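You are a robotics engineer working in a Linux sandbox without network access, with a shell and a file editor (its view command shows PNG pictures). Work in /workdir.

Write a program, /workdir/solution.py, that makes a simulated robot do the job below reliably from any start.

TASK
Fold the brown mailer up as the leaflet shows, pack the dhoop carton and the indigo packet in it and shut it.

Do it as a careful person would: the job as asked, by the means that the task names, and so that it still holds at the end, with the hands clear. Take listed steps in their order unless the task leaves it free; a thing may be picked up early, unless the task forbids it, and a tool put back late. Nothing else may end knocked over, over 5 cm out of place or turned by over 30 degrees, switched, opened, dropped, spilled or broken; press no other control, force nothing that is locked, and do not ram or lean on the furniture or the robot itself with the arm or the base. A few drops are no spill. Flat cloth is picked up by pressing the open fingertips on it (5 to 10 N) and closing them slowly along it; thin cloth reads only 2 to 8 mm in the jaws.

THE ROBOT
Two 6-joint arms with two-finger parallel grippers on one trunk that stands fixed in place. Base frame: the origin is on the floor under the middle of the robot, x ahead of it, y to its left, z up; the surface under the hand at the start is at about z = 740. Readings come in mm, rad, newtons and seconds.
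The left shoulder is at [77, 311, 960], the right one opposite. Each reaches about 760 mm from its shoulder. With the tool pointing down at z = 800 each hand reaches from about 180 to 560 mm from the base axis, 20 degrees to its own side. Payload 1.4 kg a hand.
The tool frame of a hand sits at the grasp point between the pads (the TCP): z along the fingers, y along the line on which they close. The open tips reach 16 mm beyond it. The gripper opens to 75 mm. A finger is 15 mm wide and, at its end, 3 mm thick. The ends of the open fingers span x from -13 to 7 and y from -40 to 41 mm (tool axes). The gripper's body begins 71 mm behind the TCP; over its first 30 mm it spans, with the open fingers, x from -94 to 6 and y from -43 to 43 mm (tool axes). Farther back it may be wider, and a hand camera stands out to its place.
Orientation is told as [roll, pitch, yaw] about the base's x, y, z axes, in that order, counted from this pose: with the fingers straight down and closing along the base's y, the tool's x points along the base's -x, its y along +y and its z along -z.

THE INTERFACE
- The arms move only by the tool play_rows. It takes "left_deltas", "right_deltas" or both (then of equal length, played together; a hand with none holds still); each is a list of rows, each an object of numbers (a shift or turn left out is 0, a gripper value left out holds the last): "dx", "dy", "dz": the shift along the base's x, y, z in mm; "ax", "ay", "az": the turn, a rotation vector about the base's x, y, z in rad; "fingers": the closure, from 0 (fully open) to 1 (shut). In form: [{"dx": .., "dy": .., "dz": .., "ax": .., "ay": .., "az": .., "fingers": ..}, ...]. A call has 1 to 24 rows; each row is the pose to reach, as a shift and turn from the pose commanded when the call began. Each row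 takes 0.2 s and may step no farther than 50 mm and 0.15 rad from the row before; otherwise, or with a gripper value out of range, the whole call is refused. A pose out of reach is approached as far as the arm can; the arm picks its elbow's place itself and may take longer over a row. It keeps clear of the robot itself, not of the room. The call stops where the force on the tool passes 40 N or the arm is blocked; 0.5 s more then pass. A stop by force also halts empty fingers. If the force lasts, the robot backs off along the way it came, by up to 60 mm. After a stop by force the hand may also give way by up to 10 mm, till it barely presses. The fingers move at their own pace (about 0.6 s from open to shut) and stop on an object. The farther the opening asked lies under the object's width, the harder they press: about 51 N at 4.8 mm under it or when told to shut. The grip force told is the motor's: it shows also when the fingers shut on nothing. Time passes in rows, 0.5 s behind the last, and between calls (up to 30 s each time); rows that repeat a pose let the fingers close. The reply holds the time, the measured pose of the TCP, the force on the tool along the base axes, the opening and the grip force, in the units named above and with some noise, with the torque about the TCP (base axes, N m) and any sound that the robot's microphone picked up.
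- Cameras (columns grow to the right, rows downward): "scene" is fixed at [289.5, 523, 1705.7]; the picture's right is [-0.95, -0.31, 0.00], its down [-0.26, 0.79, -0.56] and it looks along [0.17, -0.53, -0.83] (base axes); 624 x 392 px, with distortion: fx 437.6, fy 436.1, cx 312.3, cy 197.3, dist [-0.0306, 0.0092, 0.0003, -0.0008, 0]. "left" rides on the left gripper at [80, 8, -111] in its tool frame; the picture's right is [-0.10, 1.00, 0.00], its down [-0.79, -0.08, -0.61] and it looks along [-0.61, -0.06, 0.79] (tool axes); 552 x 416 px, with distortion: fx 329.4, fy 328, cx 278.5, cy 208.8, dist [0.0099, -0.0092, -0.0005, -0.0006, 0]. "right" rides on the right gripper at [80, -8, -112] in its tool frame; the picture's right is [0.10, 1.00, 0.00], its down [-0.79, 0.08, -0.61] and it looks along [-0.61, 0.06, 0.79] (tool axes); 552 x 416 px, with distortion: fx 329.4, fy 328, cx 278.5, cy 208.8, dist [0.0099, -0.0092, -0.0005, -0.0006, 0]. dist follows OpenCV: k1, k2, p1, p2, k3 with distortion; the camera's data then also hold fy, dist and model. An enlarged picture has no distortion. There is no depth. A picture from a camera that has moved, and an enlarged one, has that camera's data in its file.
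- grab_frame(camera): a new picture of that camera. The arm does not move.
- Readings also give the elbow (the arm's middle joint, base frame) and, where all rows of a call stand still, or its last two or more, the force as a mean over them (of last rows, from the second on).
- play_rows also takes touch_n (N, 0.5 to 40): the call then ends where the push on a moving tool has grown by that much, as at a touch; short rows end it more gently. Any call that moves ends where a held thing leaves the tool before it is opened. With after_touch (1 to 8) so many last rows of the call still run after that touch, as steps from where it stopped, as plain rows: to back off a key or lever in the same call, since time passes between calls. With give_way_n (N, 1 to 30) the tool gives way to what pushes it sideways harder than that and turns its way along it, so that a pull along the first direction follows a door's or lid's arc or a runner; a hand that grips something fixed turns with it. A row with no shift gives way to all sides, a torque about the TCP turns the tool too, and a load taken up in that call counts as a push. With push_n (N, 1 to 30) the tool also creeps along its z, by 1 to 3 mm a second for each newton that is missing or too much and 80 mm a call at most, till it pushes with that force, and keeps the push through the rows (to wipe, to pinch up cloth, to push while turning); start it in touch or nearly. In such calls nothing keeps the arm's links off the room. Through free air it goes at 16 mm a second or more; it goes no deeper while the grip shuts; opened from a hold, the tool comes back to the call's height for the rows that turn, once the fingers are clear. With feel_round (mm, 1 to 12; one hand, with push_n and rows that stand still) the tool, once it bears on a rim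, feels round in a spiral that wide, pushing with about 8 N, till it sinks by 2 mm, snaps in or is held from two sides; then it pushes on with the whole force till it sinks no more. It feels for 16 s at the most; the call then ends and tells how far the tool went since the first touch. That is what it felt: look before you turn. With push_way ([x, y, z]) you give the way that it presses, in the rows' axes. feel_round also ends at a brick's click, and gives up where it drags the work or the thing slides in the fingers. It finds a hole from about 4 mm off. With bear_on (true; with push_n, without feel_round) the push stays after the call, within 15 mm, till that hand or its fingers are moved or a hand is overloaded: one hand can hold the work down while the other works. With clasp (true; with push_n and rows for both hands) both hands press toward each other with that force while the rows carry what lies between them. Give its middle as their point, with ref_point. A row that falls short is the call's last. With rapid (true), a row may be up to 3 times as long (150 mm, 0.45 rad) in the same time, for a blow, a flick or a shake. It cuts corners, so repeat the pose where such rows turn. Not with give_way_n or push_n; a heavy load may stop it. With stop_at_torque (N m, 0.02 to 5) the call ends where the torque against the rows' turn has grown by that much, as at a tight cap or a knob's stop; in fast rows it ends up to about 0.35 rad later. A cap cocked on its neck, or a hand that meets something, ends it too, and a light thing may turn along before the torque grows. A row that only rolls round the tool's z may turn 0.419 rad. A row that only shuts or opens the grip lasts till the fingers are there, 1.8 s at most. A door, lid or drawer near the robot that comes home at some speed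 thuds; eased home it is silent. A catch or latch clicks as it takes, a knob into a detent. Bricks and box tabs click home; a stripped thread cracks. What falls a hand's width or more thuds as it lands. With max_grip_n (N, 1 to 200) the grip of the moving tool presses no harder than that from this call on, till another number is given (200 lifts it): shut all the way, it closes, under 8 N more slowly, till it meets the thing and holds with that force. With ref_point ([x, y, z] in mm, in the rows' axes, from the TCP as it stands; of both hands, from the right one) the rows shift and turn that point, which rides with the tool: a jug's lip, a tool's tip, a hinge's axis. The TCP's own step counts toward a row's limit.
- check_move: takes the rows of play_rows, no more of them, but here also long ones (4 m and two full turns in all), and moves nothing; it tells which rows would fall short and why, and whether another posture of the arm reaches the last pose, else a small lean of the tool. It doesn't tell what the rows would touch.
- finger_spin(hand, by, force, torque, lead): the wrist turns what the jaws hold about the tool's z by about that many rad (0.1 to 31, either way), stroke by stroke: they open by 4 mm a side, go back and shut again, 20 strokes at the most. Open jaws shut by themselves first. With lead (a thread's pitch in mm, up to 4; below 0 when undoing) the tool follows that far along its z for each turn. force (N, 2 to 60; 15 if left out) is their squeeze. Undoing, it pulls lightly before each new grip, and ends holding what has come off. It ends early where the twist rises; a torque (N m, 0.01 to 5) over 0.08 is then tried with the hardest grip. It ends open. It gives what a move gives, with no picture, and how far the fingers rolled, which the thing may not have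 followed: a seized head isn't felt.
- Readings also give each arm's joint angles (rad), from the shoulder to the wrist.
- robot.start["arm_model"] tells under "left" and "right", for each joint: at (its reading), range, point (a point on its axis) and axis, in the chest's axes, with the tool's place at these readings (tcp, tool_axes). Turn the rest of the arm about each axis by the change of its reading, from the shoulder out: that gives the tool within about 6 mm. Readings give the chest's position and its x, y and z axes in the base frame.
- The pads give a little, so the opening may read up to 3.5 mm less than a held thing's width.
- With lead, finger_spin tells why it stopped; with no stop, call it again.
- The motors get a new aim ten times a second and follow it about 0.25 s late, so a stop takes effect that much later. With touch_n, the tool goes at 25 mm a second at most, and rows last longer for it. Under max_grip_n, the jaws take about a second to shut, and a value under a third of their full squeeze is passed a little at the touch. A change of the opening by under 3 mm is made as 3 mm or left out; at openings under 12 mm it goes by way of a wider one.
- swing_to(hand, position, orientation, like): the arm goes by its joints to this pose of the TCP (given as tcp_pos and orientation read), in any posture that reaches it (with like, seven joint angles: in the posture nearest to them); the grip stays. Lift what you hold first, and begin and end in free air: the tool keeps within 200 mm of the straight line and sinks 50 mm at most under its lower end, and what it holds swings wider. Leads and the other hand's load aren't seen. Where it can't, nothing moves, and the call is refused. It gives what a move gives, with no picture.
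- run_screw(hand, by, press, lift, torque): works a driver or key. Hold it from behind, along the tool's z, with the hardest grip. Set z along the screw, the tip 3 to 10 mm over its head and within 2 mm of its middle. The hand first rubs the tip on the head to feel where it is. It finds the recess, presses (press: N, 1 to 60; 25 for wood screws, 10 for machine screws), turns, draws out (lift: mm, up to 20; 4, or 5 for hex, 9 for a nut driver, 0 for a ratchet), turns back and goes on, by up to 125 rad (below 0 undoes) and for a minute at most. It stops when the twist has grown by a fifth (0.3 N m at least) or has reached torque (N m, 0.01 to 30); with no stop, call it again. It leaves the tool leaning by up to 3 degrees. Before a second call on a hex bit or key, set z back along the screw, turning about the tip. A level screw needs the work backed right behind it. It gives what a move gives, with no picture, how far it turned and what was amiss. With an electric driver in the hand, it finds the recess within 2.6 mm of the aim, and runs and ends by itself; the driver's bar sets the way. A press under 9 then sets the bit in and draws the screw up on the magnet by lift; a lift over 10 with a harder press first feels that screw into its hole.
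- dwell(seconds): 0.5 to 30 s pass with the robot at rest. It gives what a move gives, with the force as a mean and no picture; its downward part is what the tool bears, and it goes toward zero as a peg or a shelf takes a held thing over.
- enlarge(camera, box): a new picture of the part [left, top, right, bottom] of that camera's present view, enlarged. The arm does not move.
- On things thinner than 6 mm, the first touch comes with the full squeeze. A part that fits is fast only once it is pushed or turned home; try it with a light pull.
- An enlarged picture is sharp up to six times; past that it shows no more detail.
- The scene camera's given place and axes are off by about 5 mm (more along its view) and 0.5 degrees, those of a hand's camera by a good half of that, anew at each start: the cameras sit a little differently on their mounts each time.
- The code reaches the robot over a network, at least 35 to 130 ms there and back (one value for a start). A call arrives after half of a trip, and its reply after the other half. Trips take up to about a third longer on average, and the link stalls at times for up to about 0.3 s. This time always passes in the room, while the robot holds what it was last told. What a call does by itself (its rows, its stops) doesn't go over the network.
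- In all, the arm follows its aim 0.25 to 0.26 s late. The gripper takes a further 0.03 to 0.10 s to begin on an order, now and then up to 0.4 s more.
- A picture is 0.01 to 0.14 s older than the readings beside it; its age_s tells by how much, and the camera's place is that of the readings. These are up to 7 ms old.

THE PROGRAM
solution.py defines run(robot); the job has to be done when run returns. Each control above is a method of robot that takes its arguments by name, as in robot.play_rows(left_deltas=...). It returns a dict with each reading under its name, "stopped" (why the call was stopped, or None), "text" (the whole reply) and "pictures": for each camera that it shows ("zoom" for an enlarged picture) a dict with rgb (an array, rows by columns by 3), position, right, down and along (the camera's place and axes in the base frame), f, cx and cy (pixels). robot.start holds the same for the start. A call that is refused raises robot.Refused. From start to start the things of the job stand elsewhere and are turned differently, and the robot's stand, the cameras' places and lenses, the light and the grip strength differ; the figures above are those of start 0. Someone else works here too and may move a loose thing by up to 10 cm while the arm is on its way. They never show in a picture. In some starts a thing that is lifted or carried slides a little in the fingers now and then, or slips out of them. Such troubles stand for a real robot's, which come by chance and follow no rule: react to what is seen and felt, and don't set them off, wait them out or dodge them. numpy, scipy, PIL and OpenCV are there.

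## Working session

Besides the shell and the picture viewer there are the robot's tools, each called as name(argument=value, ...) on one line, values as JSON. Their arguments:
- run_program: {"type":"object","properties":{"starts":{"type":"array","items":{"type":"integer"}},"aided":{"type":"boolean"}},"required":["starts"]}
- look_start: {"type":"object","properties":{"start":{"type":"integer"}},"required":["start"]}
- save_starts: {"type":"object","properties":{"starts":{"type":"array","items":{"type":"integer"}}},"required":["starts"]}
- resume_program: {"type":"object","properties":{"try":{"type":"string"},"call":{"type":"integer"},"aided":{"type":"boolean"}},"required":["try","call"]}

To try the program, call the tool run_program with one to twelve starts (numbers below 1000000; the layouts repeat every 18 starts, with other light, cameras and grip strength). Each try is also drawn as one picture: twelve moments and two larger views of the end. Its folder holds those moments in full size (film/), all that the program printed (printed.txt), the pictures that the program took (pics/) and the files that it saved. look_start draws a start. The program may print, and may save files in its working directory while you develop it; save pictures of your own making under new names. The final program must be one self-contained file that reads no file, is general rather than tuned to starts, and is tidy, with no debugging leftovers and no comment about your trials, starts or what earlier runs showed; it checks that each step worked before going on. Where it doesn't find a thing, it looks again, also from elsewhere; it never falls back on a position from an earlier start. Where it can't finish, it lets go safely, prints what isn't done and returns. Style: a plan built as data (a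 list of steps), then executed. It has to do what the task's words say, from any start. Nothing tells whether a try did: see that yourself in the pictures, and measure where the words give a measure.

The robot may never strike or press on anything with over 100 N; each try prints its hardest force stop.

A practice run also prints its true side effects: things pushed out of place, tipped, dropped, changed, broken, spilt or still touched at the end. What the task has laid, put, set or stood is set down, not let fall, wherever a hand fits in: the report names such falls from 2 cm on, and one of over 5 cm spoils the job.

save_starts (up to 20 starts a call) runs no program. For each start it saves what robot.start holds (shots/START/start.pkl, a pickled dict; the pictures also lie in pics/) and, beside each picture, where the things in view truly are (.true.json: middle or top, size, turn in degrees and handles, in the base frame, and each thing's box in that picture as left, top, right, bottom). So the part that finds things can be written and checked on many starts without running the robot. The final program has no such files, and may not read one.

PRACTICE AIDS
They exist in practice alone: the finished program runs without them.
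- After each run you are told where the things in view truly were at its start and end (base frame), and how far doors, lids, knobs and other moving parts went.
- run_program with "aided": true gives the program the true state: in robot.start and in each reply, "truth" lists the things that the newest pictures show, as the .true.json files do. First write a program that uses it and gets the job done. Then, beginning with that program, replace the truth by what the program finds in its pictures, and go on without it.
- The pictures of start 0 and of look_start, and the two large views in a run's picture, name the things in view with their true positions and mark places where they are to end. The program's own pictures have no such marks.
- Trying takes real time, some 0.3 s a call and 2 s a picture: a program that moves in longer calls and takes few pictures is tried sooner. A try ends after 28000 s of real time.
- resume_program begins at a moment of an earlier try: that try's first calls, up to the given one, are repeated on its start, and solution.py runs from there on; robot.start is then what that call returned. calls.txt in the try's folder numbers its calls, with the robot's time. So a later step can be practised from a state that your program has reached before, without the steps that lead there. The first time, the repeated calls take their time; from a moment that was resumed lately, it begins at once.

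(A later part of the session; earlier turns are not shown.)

```bash
cd /workdir; cp solution.py keep/final_147.py; cp -r src keep/src_147; cat src/e_items.py; sed -n 1,140p src/j_pack.py; grep -n "grab_frame" runs/147_start243/calls.txt | tail -40 | awk '{printf "%s ",$0} END{print ""}' | cut -c1-1500; ls runs/147_start243 runs/147_start243/pics | tail -30
```

```text
# ---------------------------------------------------------------------------------------------------
# Seeing the things to be packed
# ---------------------------------------------------------------------------------------------------

@dataclass(frozen=True)
class Item:
    name: str
    size: tuple
    side: str          # where to look for it first
    hues: tuple        # the range of its wrapper's hue
    strengths: tuple   # saturations that may set the wrapper off from what is around it

    @property
    def widths(self):
        """The least and the greatest opening of jaws that hold it."""
        return self.size[1] - 6, self.size[1] + 4

    def corners(self, place):
        length, width, height = self.size
        return apply(place, corners((-length / 2, length / 2), (-width / 2, width / 2), (0, height)))

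    def footprint(self, place):
        return apply(place, corners(*(np.linspace(-span / 2, span / 2, 7) for span in self.size[:2]), (0,)))


DHOOP = Item('dhoop carton', (95, 45, 18), 'left', (3, 26), (0.35, 0.16, 0.25, 0.44, 0.52, 0.58, 0.64, 0.72))
INDIGO = Item('indigo packet', (70, 50, 22), 'right', (210, 260), (0.15, 0.21, 0.28, 0.4))
COMPASS = np.array([(cos(angle), sin(angle)) for angle in range(0, 360, 10)])


def lying(x, y, yaw):
    return pose(about(Z, yaw), (x, y, TABLE))


def bare_table(view):
    """Where the view shows the plain grey of the table."""
    _, saturation, value = np.moveaxis(cv2.cvtColor(cv2.blur(view.rgb, (3, 3)), cv2.COLOR_RGB2HSV), 2, 0)
    grey = (saturation < 0.2) & (view.hidden == 0)
    return (grey & (value > 0.4 * np.median(value[grey]))).astype(np.float32)


def coloured(view, hues, least):
    hue, saturation, value = np.moveaxis(cv2.cvtColor(view.rgb, cv2.COLOR_RGB2HSV), 2, 0)
    mask = (hue > hues[0]) & (hue < hues[1]) & (saturation > least) & (value > 20) & (view.hidden == 0)
    return cv2.morphologyEx(mask.astype(np.uint8), cv2.MORPH_OPEN, np.ones((3, 3)))


def wrapper_outlines(view, item):
    """Patches of an item's colour. Glare may bleach it, and a label may cut it in two."""
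    for strength in item.strengths:
        patches = cv2.findContours(coloured(view, item.hues, strength), cv2.RETR_EXTERNAL, cv2.CHAIN_APPROX_NONE)[0]
        patches = sorted((patch[:, 0] for patch in patches if len(patch) > 25), key=len, reverse=True)[:10]
        yield from map(np.vstack, combinations_with_replacement(patches, 2))


def share_inside(view, item, box):
    """How much of an item's wrapper shows through the mailer's open top, as a share of its upper face."""
    rows, columns = np.nonzero(coloured(view, item.hues, item.strengths[0]))
    u, v, _ = apply(np.linalg.inv(box.ground), view.on_level(np.column_stack([columns, rows]), TABLE + 65)).T
    pixel = view.project(apply(box.ground, [(0, 0, 30)]))[1][0] / view.focal[0]
    return np.sum((np.abs(u) < 50) & (np.abs(v) < 80)) * pixel ** 2 / (item.size[0] * item.size[1])


def find_in_view(view, item, near):
    """The pose of an item that lies flat on the table not far from a spot and shows whole in the view, or None."""
    best, least = None, 1.6
    for pixels in wrapper_outlines(view, item):
        spots = view.on_level(pixels, TABLE + item.size[2] / 2)[:, :2]
        (x, y), sides, angle = cv2.minAreaRect(spots.astype(np.float32))
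        if not (0.75 < max(sides) / item.size[0] < 1.6 and 0.75 < min(sides) / item.size[1] < 1.9):
            continue
        if abs(x - near[0]) > 130 or abs(y - near[1]) > 300:
            continue
        extents = (pixels @ COMPASS.T).max(axis=0)

        def errors(values):
            """The last value is by how many pixels blur has shrunk the coloured patch."""
            model, depth = view.project(item.corners(lying(*values[:3])))
            gaps = np.r_[(model @ COMPASS.T).max(axis=0) - extents - values[3], 2 * (values[3] - 2.5)]
            return gaps * depth.mean() / view.focal[0]

        for yaw in (angle, angle + 90):
            fit = least_squares(errors, (x, y, yaw, 3))
            if (error := np.sqrt(np.mean(fit.fun ** 2))) < least:
                best, least = lying(*fit.x[:3]), error
    return best


# ---------------------------------------------------------------------------------------------------
# Steps: the things to be packed
# ---------------------------------------------------------------------------------------------------

GENTLE = 8       # the grip on an item
HOVER = 120      # the distance from which an item is looked at before and after it is handled
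PLAIN_GRASPS = [(flip, ahead, 0) for ahead in (15, 0, 30, 45) for flip in (0, 180)]
SKEW_GRASPS = [(flip, ahead, lean)
               for lean in (0, 10, -10, 20, -20) for ahead in (0, 15, 30, -15, -30) for flip in (0, 180)]


def by_sides(place, grasp, opening=None, rise=0):
    """The aim that has an item's long sides between the fingertips."""
    flip, ahead, lean = grasp
    turn = place[:3, :3] @ about(Z, flip) @ about(X, lean) @ about(Y, -ahead) @ DOWN
    return Aim(apply(place, (0, 0, 7 + rise)), turn, opening, contact=(0, 0, TIP))


def way_to_item(place, grasp):
    return [by_sides(place, grasp, WIDEST).backed(distance) for distance in (HOVER, 0)]


def turned_like(place, other):
    """The same place of an item, with its ends named so that they point as in another."""
    return place if place[:3, 0] @ other[:3, 0] > 0 else place @ pose(about(Z, 180))


def nearer_hand(job, point):
    return 'left' if point[1] > job.lane else 'right'


def easy_to_pack(job, place):
    arm = job.hands.arms[nearer_hand(job, place[:3, 3])]
    return any(min(map(arm.room, way_to_item(place, grasp))) > 4 for grasp in PLAIN_GRASPS)


def clearance(job, points):
    """How far some points stay from where the blank and the hands on it will be during the folding."""
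    box, place = job.box, placed(job, 340)
    body, flaps, hands = (-128, 295, 148), (-64, 64, 236), (-50, 75, 275)       # least u, greatest u, greatest |v|
    zones = [(box, hands), (place, hands), (place.but(x=place['x'] + 45), hands)]
    zones += product(way_between(box, place), (body, flaps))
    gaps = []
    for shape, (near, far, wide) in zones:
        u, v, _ = apply(np.linalg.inv(shape.ground), points).T
        gaps.append(np.max([near - u, u - far, np.abs(v) - wide], axis=0).min(axis=0))
    return np.min(gaps, axis=0)


def look_at(job, spot):
    """A view of a spot on the table, from a camera that is clear of the shelf under the shoulders."""
    side = nearer_hand(job, spot)
    aims = [lookout(side, spot, *choice)
            for choice in product((380, 310), (10, 30, -10, -30), (10, 25, -10), (0, -50, 50))]
    aims = [replace(aim, contact=aim.contact + 40 * X) for aim in aims]
    aims = [aim for aim in aims if apply(aim.pose, CAMERA)[0] > SHELF_FRONT + 25]
    job.hands.travel({side: job.hands.arms[side].easiest(aims, lambda aim: [aim]), OTHER[side]: stand_by(OTHER[side])})
    return job.eyes.view(side)


def spots_on(side):
    return [vec(x, y * SIDES[side], TABLE) for y in (300, 120) for x in (450, 520, 380, 590, 310, 240)]


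def find_item(job, item):
    """Searches the table for an item, first where it was seen last."""
    last = [job.items[item][:3, 3]] if item in job.items else []
    for spot in last + spots_on(item.side) + spots_on(OTHER[item.side]):
        place = find_in_view(look_at(job, spot), item, spot)
        if place is not None:
            job.items[item] = place
            return place
    raise Trouble(f'the {item.name} is not to be seen')


def pick_up(job, item, grasps):
    """Grips an item once a close look has shown that it still lies where it did. Returns hand and grasp."""
    hands = job.hands
    for _ in range(4):
        place = job.items[item]
        side = nearer_hand(job, place[:3, 3])
        grasp = hands.arms[side].easiest(grasps, partial(way_to_item, place))
        hands.travel({side: way_to_item(place, grasp)[0], OTHER[side]: stand_by(OTHER[side])}, rest=3)
        seen = find_in_view(job.eyes.view(side), item, place[:3, 3])
        if seen is None:
            seen = find_item(job, item)
        job.items[item] = seen = turned_like(seen, place)
        if np.abs(item.corners(seen) - item.corners(place)).max() < 20:
            break
    else:
        raise Trouble(f'the {item.name} does not show in one place')
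    aim = by_sides(seen, grasp, WIDEST)
    hands.move({side: [aim.backed(45)]}, rest=0)
    hands.move({side: [aim]}, step=15, rest=2)
    if hands.tool(side)[2, 3] > aim.pose[2, 3] + 9:
        raise Trouble(f'the fingers did not get down beside the {item.name}')
    hands.insist(side, aim)
    hands.pinch([side], *item.widths, GENTLE)
    job.load = item, side, grasp
    return side, grasp


def put_down(job, place):
    """Lowers the carried item to `place`, and draws the fingers up along it."""
    hands, (item, side, grasp) = job.hands, job.load
    hands.move({side: [by_sides(place, grasp, rise=12)]}, step=20, rest=2)
    hands.check_grip([side], *item.widths)
    hands.move({side: [by_sides(place, grasp)]}, step=6, rest=2)
    hands.insist(side, by_sides(place, grasp), within=1.5)
    job.load, job.items[item] = None, place
    hands.set_jaws([side], item.size[1] + 7, rest=2)
    hands.move({side: [by_sides(place, grasp, rise=rise) for rise in (25, 100)]}, step=20, rest=0)


def put_back(job):
    """Returns an item that is still in the hand to where it was taken from."""
    if job.load and job.hands.opening(job.load[1]) > job.load[0].widths[0]:
        item, side, grasp = job.load
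        here = job.hands.here(side)
        job.hands.move({side: [here.shifted((TABLE + 125 - here.point[2]) * Z)]}, step=20, rest=0)
        job.hands.travel({side: by_sides(job.items[item], grasp, rise=100)})
        put_down(job, job.items[item])
    job.load = None


def free_places(job, item, side):
    """Places for an item on the bare table: first those out of the way, the nearest of them ahead."""
    here, grown = job.items[item], replace(item, size=np.add(item.size, 36))
    places = [pose(about(Z, turn) @ here[:3, :3], (x, job.lane + SIDES[side] * y, TABLE))
              for turn, x, y in product((0, 30, -30, 60, -60), range(300, 600, 15), range(180, 480, 15))]
    bare = np.zeros((len(places), 49))
    for spot in spots_on(side)[:3]:
        view = look_at(job, spot)
        points = np.array([grown.footprint(place) for place in places])
        bare += sample(bare_table(view), view.project(points.reshape(-1, 3))[0].reshape(-1, 49, 2))
    footprints = np.array([item.footprint(place) for place in places])
    x = footprints[..., 0]
    usable = (bare.min(axis=1) > 0.5) & (x.min(axis=1) > job.room[0] + 20) & (x.max(axis=1) < job.room[1] + 10)
    distances = np.abs(footprints - item.footprint(here)).max(axis=(1, 2))
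    merits = np.minimum(clearance(job, footprints), 20) - 0.03 * distances
459:459 826.8 s grab_frame 461:461 829.6 s grab_frame 463:463 831.5 s grab_frame 465:465 833.5 s grab_frame 467:467 836.3 s grab_frame 469:469 839.0 s grab_frame 471:471 841.8 s grab_frame 477:477 849.0 s grab_frame 478:478 849.1 s grab_frame 480:480 852.1 s grab_frame 481:481 852.3 s grab_frame 483:483 856.0 s grab_frame 485:485 859.5 s grab_frame 487:487 863.0 s grab_frame 489:489 866.6 s grab_frame 491:491 870.0 s grab_frame 493:493 872.8 s grab_frame 495:495 874.9 s grab_frame 497:497 876.9 s grab_frame 499:499 879.7 s grab_frame 501:501 882.6 s grab_frame 503:503 885.4 s grab_frame 505:505 888.3 s grab_frame 507:507 890.2 s grab_frame 509:509 892.2 s grab_frame 511:511 895.0 s grab_frame 513:513 897.7 s grab_frame 515:515 900.5 s grab_frame 517:517 903.2 s grab_frame 519:519 905.2 s grab_frame 521:521 907.1 s grab_frame 523:523 909.9 s grab_frame 525:525 912.7 s grab_frame 527:527 915.5 s grab_frame 529:529 918.3 s grab_frame 531:531 920.2 s grab_frame 533:533 922.2 s grab_frame 535:535 924.9 s grab_frame 537:537 927.7 s grab_frame 539:539 930.5 s grab_frame 
564_left.json
564_left.png
566_left.json
566_left.png
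568_left.json
568_left.png
570_right.json
570_right.png
572_right.json
572_right.png
574_right.json
574_right.png
576_right.json
576_right.png
578_right.json
578_right.png
580_right.json
580_right.png
582_right.json
582_right.png
584_right.json
584_right.png
586_right.json
586_right.png
588_right.json
588_right.png
590_right.json
590_right.png
593_right.json
593_right.png
```

```bash
cd /workdir; ls; ls src; wc -l src/*.py solution.py
```

```text
b
dev
ev
keep
lg
mk
pics
rep
rl
rl2
rl3
runs
short
short_log
shots
sm
sm2
sm3
solution.py
src
start0
a_geometry.py
b_arms.py
c_vision.py
d_calibration.py
e_items.py
f_job.py
g_survey.py
h_walls.py
i_sides.py
j_pack.py
k_lid.py
z_plan.py
   185 src/a_geometry.py
   353 src/b_arms.py
   269 src/c_vision.py
    69 src/d_calibration.py
    88 src/e_items.py
   145 src/f_job.py
    62 src/g_survey.py
   215 src/h_walls.py
   193 src/i_sides.py
   210 src/j_pack.py
   276 src/k_lid.py
   112 src/z_plan.py
  2177 solution.py
  4354 total
```

```bash
cd /workdir; cat src/j_pack.py
```

```text
# ---------------------------------------------------------------------------------------------------
# Steps: the things to be packed
# ---------------------------------------------------------------------------------------------------

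GENTLE = 8       # the grip on an item
HOVER = 120      # the distance from which an item is looked at before and after it is handled
PLAIN_GRASPS = [(flip, ahead, 0) for ahead in (15, 0, 30, 45) for flip in (0, 180)]
SKEW_GRASPS = [(flip, ahead, lean)
               for lean in (0, 10, -10, 20, -20) for ahead in (0, 15, 30, -15, -30) for flip in (0, 180)]


def by_sides(place, grasp, opening=None, rise=0):
    """The aim that has an item's long sides between the fingertips."""
    flip, ahead, lean = grasp
    turn = place[:3, :3] @ about(Z, flip) @ about(X, lean) @ about(Y, -ahead) @ DOWN
    return Aim(apply(place, (0, 0, 7 + rise)), turn, opening, contact=(0, 0, TIP))


def way_to_item(place, grasp):
    return [by_sides(place, grasp, WIDEST).backed(distance) for distance in (HOVER, 0)]


def turned_like(place, other):
    """The same place of an item, with its ends named so that they point as in another."""
    return place if place[:3, 0] @ other[:3, 0] > 0 else place @ pose(about(Z, 180))


def nearer_hand(job, point):
    return 'left' if point[1] > job.lane else 'right'


def easy_to_pack(job, place):
    arm = job.hands.arms[nearer_hand(job, place[:3, 3])]
    return any(min(map(arm.room, way_to_item(place, grasp))) > 4 for grasp in PLAIN_GRASPS)


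def clearance(job, points):
    """How far some points stay from where the blank and the hands on it will be during the folding."""
    box, place = job.box, placed(job, 340)
    body, flaps, hands = (-128, 295, 148), (-64, 64, 236), (-50, 75, 275)       # least u, greatest u, greatest |v|
    zones = [(box, hands), (place, hands), (place.but(x=place['x'] + 45), hands)]
    zones += product(way_between(box, place), (body, flaps))
    gaps = []
    for shape, (near, far, wide) in zones:
        u, v, _ = apply(np.linalg.inv(shape.ground), points).T
        gaps.append(np.max([near - u, u - far, np.abs(v) - wide], axis=0).min(axis=0))
    return np.min(gaps, axis=0)


def look_at(job, spot):
    """A view of a spot on the table, from a camera that is clear of the shelf under the shoulders."""
    side = nearer_hand(job, spot)
    aims = [lookout(side, spot, *choice)
            for choice in product((380, 310), (10, 30, -10, -30), (10, 25, -10), (0, -50, 50))]
    aims = [replace(aim, contact=aim.contact + 40 * X) for aim in aims]
    aims = [aim for aim in aims if apply(aim.pose, CAMERA)[0] > SHELF_FRONT + 25]
    job.hands.travel({side: job.hands.arms[side].easiest(aims, lambda aim: [aim]), OTHER[side]: stand_by(OTHER[side])})
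    return job.eyes.view(side)


def spots_on(side):
    return [vec(x, y * SIDES[side], TABLE) for y in (300, 120) for x in (450, 520, 380, 590, 310, 240)]


def find_item(job, item):
    """Searches the table for an item, first where it was seen last."""
    last = [job.items[item][:3, 3]] if item in job.items else []
    for spot in last + spots_on(item.side) + spots_on(OTHER[item.side]):
        place = find_in_view(look_at(job, spot), item, spot)
        if place is not None:
            job.items[item] = place
            return place
    raise Trouble(f'the {item.name} is not to be seen')


def pick_up(job, item, grasps):
    """Grips an item once a close look has shown that it still lies where it did. Returns hand and grasp."""
    hands = job.hands
    for _ in range(4):
        place = job.items[item]
        side = nearer_hand(job, place[:3, 3])
        grasp = hands.arms[side].easiest(grasps, partial(way_to_item, place))
        hands.travel({side: way_to_item(place, grasp)[0], OTHER[side]: stand_by(OTHER[side])}, rest=3)
        seen = find_in_view(job.eyes.view(side), item, place[:3, 3])
        if seen is None:
            seen = find_item(job, item)
        job.items[item] = seen = turned_like(seen, place)
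        if np.abs(item.corners(seen) - item.corners(place)).max() < 20:
            break
    else:
        raise Trouble(f'the {item.name} does not show in one place')
    aim = by_sides(seen, grasp, WIDEST)
    hands.move({side: [aim.backed(45)]}, rest=0)
    hands.move({side: [aim]}, step=15, rest=2)
    if hands.tool(side)[2, 3] > aim.pose[2, 3] + 9:
        raise Trouble(f'the fingers did not get down beside the {item.name}')
    hands.insist(side, aim)
    hands.pinch([side], *item.widths, GENTLE)
    job.load = item, side, grasp
    return side, grasp


def put_down(job, place):
    """Lowers the carried item to `place`, and draws the fingers up along it."""
    hands, (item, side, grasp) = job.hands, job.load
    hands.move({side: [by_sides(place, grasp, rise=12)]}, step=20, rest=2)
    hands.check_grip([side], *item.widths)
    hands.move({side: [by_sides(place, grasp)]}, step=6, rest=2)
    hands.insist(side, by_sides(place, grasp), within=1.5)
    job.load, job.items[item] = None, place
    hands.set_jaws([side], item.size[1] + 7, rest=2)
    hands.move({side: [by_sides(place, grasp, rise=rise) for rise in (25, 100)]}, step=20, rest=0)


def put_back(job):
    """Returns an item that is still in the hand to where it was taken from."""
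    if job.load and job.hands.opening(job.load[1]) > job.load[0].widths[0]:
        item, side, grasp = job.load
        here = job.hands.here(side)
        job.hands.move({side: [here.shifted((TABLE + 125 - here.point[2]) * Z)]}, step=20, rest=0)
        job.hands.travel({side: by_sides(job.items[item], grasp, rise=100)})
        put_down(job, job.items[item])
    job.load = None


def free_places(job, item, side):
    """Places for an item on the bare table: first those out of the way, the nearest of them ahead."""
    here, grown = job.items[item], replace(item, size=np.add(item.size, 36))
    places = [pose(about(Z, turn) @ here[:3, :3], (x, job.lane + SIDES[side] * y, TABLE))
              for turn, x, y in product((0, 30, -30, 60, -60), range(300, 600, 15), range(180, 480, 15))]
    bare = np.zeros((len(places), 49))
    for spot in spots_on(side)[:3]:
        view = look_at(job, spot)
        points = np.array([grown.footprint(place) for place in places])
        bare += sample(bare_table(view), view.project(points.reshape(-1, 3))[0].reshape(-1, 49, 2))
    footprints = np.array([item.footprint(place) for place in places])
    x = footprints[..., 0]
    usable = (bare.min(axis=1) > 0.5) & (x.min(axis=1) > job.room[0] + 20) & (x.max(axis=1) < job.room[1] + 10)
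    distances = np.abs(footprints - item.footprint(here)).max(axis=(1, 2))
    merits = np.minimum(clearance(job, footprints), 20) - 0.03 * distances
    return [places[index] for index in np.argsort(-merits) if usable[index] and merits[index] > -10]


def set_aside(job, item):
    """Moves an item to a better place, if it is in the way or hard to take and there is one."""
    hands, here = job.hands, find_item(job, item)
    if easy_to_pack(job, here) and clearance(job, item.footprint(here)) > 0:
        return
    places = free_places(job, item, nearer_hand(job, here[:3, 3]))
    if not places:
        return
    side, grasp = pick_up(job, item, PLAIN_GRASPS + SKEW_GRASPS)
    here = job.items[item]
    places = [turned_like(place, here) for place in places]
    place = next((place for place in places
                  if hands.arms[side].room(by_sides(place, grasp)) > 4 and easy_to_pack(job, place)), here)
    hands.move({side: [by_sides(each, grasp, rise=22) for each in (here, place)]}, step=25, rest=0)
    put_down(job, place)
    find_item(job, item)


def clear_the_way(job, item):
    set_aside(job, item)
    job.cleared.add(item)


def lay_in(job, item):
    """Lays an item crosswise into the middle of the mailer, on top of what is there."""
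    hands, level = job.hands, 2 * HALF_CARD + sum(each.size[2] for each in job.packed)
    if not easy_to_pack(job, find_item(job, item)):
        set_aside(job, item)
    side, grasp = pick_up(job, item, PLAIN_GRASPS)
    sign, other = SIDES[side], OTHER[side]

    def place():
        return job.box.ground @ pose(about(Z, grasp[0] - 90 * sign), level * Z)

    def carried(v, height):
        return by_sides(place(), grasp, rise=height - level).shifted(sign * v * job.box.ground[:3, 1])

    hands.move({side: [by_sides(job.items[item], grasp, rise=40)]}, step=20, rest=0)
    hands.check_grip([side], *item.widths)
    hands.travel({side: carried(225, 40), other: lookout(other, apply(job.box.ground, (10, 0, 30)))})
    job.look(sides=[other])
    hands.check_grip([side], *item.widths)
    hands.move({side: [carried(205, 86), carried(0, 86)], other: [stand_by(other)] * 2}, step=30, rest=2)
    hands.check_grip([side], *item.widths)
    hands.insist(side, carried(0, 86), (1, 1, 0), within=2.5)
    put_down(job, place())


def lies_inside(job, item):
    """Looks into the mailer from one place after another, till an item shows there."""
    job.look_over()
    for ahead, side in product((-10, 15), SIDES):
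        job.hands.travel({side: lookout(side, apply(job.box.ground, (0, 0, 30)), 320, 15, ahead),
                          OTHER[side]: stand_by(OTHER[side])})
        if share_inside(job.eyes.view(side), item, job.box) > 0.25:
            return True
    return False


def pack(job, item):
    if not (job.attempt and lies_inside(job, item)):
        lay_in(job, item)
        if not lies_inside(job, item):
            raise Trouble(f'the {item.name} is not in the mailer')
    job.packed.append(item)
```

```bash
cd /workdir; cat src/e_items.py
```

```text
# ---------------------------------------------------------------------------------------------------
# Seeing the things to be packed
# ---------------------------------------------------------------------------------------------------

@dataclass(frozen=True)
class Item:
    name: str
    size: tuple
    side: str          # where to look for it first
    hues: tuple        # the range of its wrapper's hue
    strengths: tuple   # saturations that may set the wrapper off from what is around it

    @property
    def widths(self):
        """The least and the greatest opening of jaws that hold it."""
        return self.size[1] - 6, self.size[1] + 4

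    def corners(self, place):
        length, width, height = self.size
        return apply(place, corners((-length / 2, length / 2), (-width / 2, width / 2), (0, height)))

    def footprint(self, place):
        return apply(place, corners(*(np.linspace(-span / 2, span / 2, 7) for span in self.size[:2]), (0,)))


DHOOP = Item('dhoop carton', (95, 45, 18), 'left', (3, 26), (0.35, 0.16, 0.25, 0.44, 0.52, 0.58, 0.64, 0.72))
INDIGO = Item('indigo packet', (70, 50, 22), 'right', (210, 260), (0.15, 0.21, 0.28, 0.4))
COMPASS = np.array([(cos(angle), sin(angle)) for angle in range(0, 360, 10)])


def lying(x, y, yaw):
    return pose(about(Z, yaw), (x, y, TABLE))


def bare_table(view):
    """Where the view shows the plain grey of the table."""
    _, saturation, value = np.moveaxis(cv2.cvtColor(cv2.blur(view.rgb, (3, 3)), cv2.COLOR_RGB2HSV), 2, 0)
    grey = (saturation < 0.2) & (view.hidden == 0)
    return (grey & (value > 0.4 * np.median(value[grey]))).astype(np.float32)


def coloured(view, hues, least):
    hue, saturation, value = np.moveaxis(cv2.cvtColor(view.rgb, cv2.COLOR_RGB2HSV), 2, 0)
    mask = (hue > hues[0]) & (hue < hues[1]) & (saturation > least) & (value > 20) & (view.hidden == 0)
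    return cv2.morphologyEx(mask.astype(np.uint8), cv2.MORPH_OPEN, np.ones((3, 3)))


def wrapper_outlines(view, item):
    """Patches of an item's colour. Glare may bleach it, and a label may cut it in two."""
    for strength in item.strengths:
        patches = cv2.findContours(coloured(view, item.hues, strength), cv2.RETR_EXTERNAL, cv2.CHAIN_APPROX_NONE)[0]
        patches = sorted((patch[:, 0] for patch in patches if len(patch) > 25), key=len, reverse=True)[:10]
        yield from map(np.vstack, combinations_with_replacement(patches, 2))


def share_inside(view, item, box):
    """How much of an item's wrapper shows through the mailer's open top, as a share of its upper face."""
    rows, columns = np.nonzero(coloured(view, item.hues, item.strengths[0]))
    u, v, _ = apply(np.linalg.inv(box.ground), view.on_level(np.column_stack([columns, rows]), TABLE + 65)).T
    pixel = view.project(apply(box.ground, [(0, 0, 30)]))[1][0] / view.focal[0]
    return np.sum((np.abs(u) < 50) & (np.abs(v) < 80)) * pixel ** 2 / (item.size[0] * item.size[1])


def find_in_view(view, item, near):
    """The pose of an item that lies flat on the table not far from a spot and shows whole in the view, or None."""
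    best, least = None, 1.6
    for pixels in wrapper_outlines(view, item):
        spots = view.on_level(pixels, TABLE + item.size[2] / 2)[:, :2]
        (x, y), sides, angle = cv2.minAreaRect(spots.astype(np.float32))
        if not (0.75 < max(sides) / item.size[0] < 1.6 and 0.75 < min(sides) / item.size[1] < 1.9):
            continue
        if abs(x - near[0]) > 130 or abs(y - near[1]) > 300:
            continue
        extents = (pixels @ COMPASS.T).max(axis=0)

        def errors(values):
            """The last value is by how many pixels blur has shrunk the coloured patch."""
            model, depth = view.project(item.corners(lying(*values[:3])))
            gaps = np.r_[(model @ COMPASS.T).max(axis=0) - extents - values[3], 2 * (values[3] - 2.5)]
            return gaps * depth.mean() / view.focal[0]

        for yaw in (angle, angle + 90):
            fit = least_squares(errors, (x, y, yaw, 3))
            if (error := np.sqrt(np.mean(fit.fun ** 2))) < least:
                best, least = lying(*fit.x[:3]), error
    return best
```

```bash
cd /workdir; cat runs/147_start243/printed.txt; ls runs/147_start243/pics | wc -l; ls runs/147_start243/pics | grep png | tail -80 | tr '\n' ' '; tail -100 runs/147_start243/calls.txt | cut -c1-150
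```

```text
pack the dhoop carton: the left hand holds 0.0 mm
pack the dhoop carton: the dhoop carton is not to be seen
pack the dhoop carton: the dhoop carton is not to be seen
pack the dhoop carton: the dhoop carton is not to be seen
Not done: pack the dhoop carton; pack the indigo packet; fold the tuck flap; fold the wings; shut the lid
356
426_left.png 428_left.png 430_right.png 432_right.png 434_right.png 436_right.png 438_right.png 440_right.png 442_right.png 444_right.png 446_right.png 448_right.png 450_right.png 453_right.png 459_left.png 460_right.png 462_left.png 463_right.png 465_left.png 467_right.png 469_left.png 471_right.png 473_left.png 475_left.png 477_left.png 479_left.png 481_left.png 484_left.png 486_left.png 488_left.png 490_left.png 492_left.png 494_left.png 496_left.png 498_left.png 500_right.png 502_right.png 504_right.png 506_right.png 508_right.png 510_right.png 512_right.png 514_right.png 516_right.png 519_right.png 521_right.png 523_right.png 529_left.png 530_right.png 532_left.png 533_right.png 535_left.png 537_right.png 539_left.png 541_right.png 543_left.png 545_left.png 547_left.png 549_left.png 551_left.png 554_left.png 556_left.png 558_left.png 560_left.png 562_left.png 564_left.png 566_left.png 568_left.png 570_right.png 572_right.png 574_right.png 576_right.png 578_right.png 580_right.png 582_right.png 584_right.png 586_right.png 588_right.png 590_right.png 593_right.png 444 808.7 s play_rows
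445 808.8 s grab_frame
446 811.5 s play_rows
447 811.5 s grab_frame
448 814.2 s play_rows
449 814.4 s grab_frame
450 816.2 s play_rows
451 816.3 s grab_frame
452 818.2 s play_rows
453 818.3 s grab_frame
454 821.0 s play_rows
455 821.1 s grab_frame
456 823.9 s play_rows
457 824.0 s grab_frame
458 826.7 s play_rows
459 826.8 s grab_frame
460 829.5 s play_rows
461 829.6 s grab_frame
462 831.4 s play_rows
463 831.5 s grab_frame
464 833.4 s play_rows
465 833.5 s grab_frame
466 836.2 s play_rows
467 836.3 s grab_frame
468 839.0 s play_rows
469 839.0 s grab_frame
470 841.7 s play_rows
471 841.8 s grab_frame
472 842.9 s play_rows
473 844.0 s play_rows
474 845.0 s play_rows
475 846.3 s play_rows
476 848.9 s play_rows
477 849.0 s grab_frame
478 849.1 s grab_frame
479 852.0 s play_rows
480 852.1 s grab_frame
481 852.3 s grab_frame
482 855.9 s play_rows
483 856.0 s grab_frame
484 859.4 s play_rows
485 859.5 s grab_frame
486 863.0 s play_rows
487 863.0 s grab_frame
488 866.5 s play_rows
489 866.6 s grab_frame
490 869.9 s play_rows
491 870.0 s grab_frame
492 872.8 s play_rows
493 872.8 s grab_frame
494 874.8 s play_rows
495 874.9 s grab_frame
496 876.8 s play_rows
497 876.9 s grab_frame
498 879.6 s play_rows
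499 879.7 s grab_frame
500 882.6 s play_rows
501 882.6 s grab_frame
502 885.4 s play_rows
503 885.4 s grab_frame
504 888.2 s play_rows
505 888.3 s grab_frame
506 890.1 s play_rows
507 890.2 s grab_frame
508 892.1 s play_rows
509 892.2 s grab_frame
510 894.9 s play_rows
511 895.0 s grab_frame
512 897.6 s play_rows
513 897.7 s grab_frame
514 900.4 s play_rows
515 900.5 s grab_frame
516 903.1 s play_rows
517 903.2 s grab_frame
518 905.1 s play_rows
519 905.2 s grab_frame
520 907.1 s play_rows
521 907.1 s grab_frame
522 909.8 s play_rows
523 909.9 s grab_frame
524 912.6 s play_rows
525 912.7 s grab_frame
526 915.4 s play_rows
527 915.5 s grab_frame
528 918.2 s play_rows
529 918.3 s grab_frame
530 920.1 s play_rows
531 920.2 s grab_frame
532 922.1 s play_rows
533 922.2 s grab_frame
534 924.9 s play_rows
535 924.9 s grab_frame
536 927.6 s play_rows
537 927.7 s grab_frame
538 930.4 s play_rows
539 930.5 s grab_frame
540 931.5 s play_rows
541 932.7 s play_rows
542 933.8 s play_rows
543 934.9 s play_rows
```

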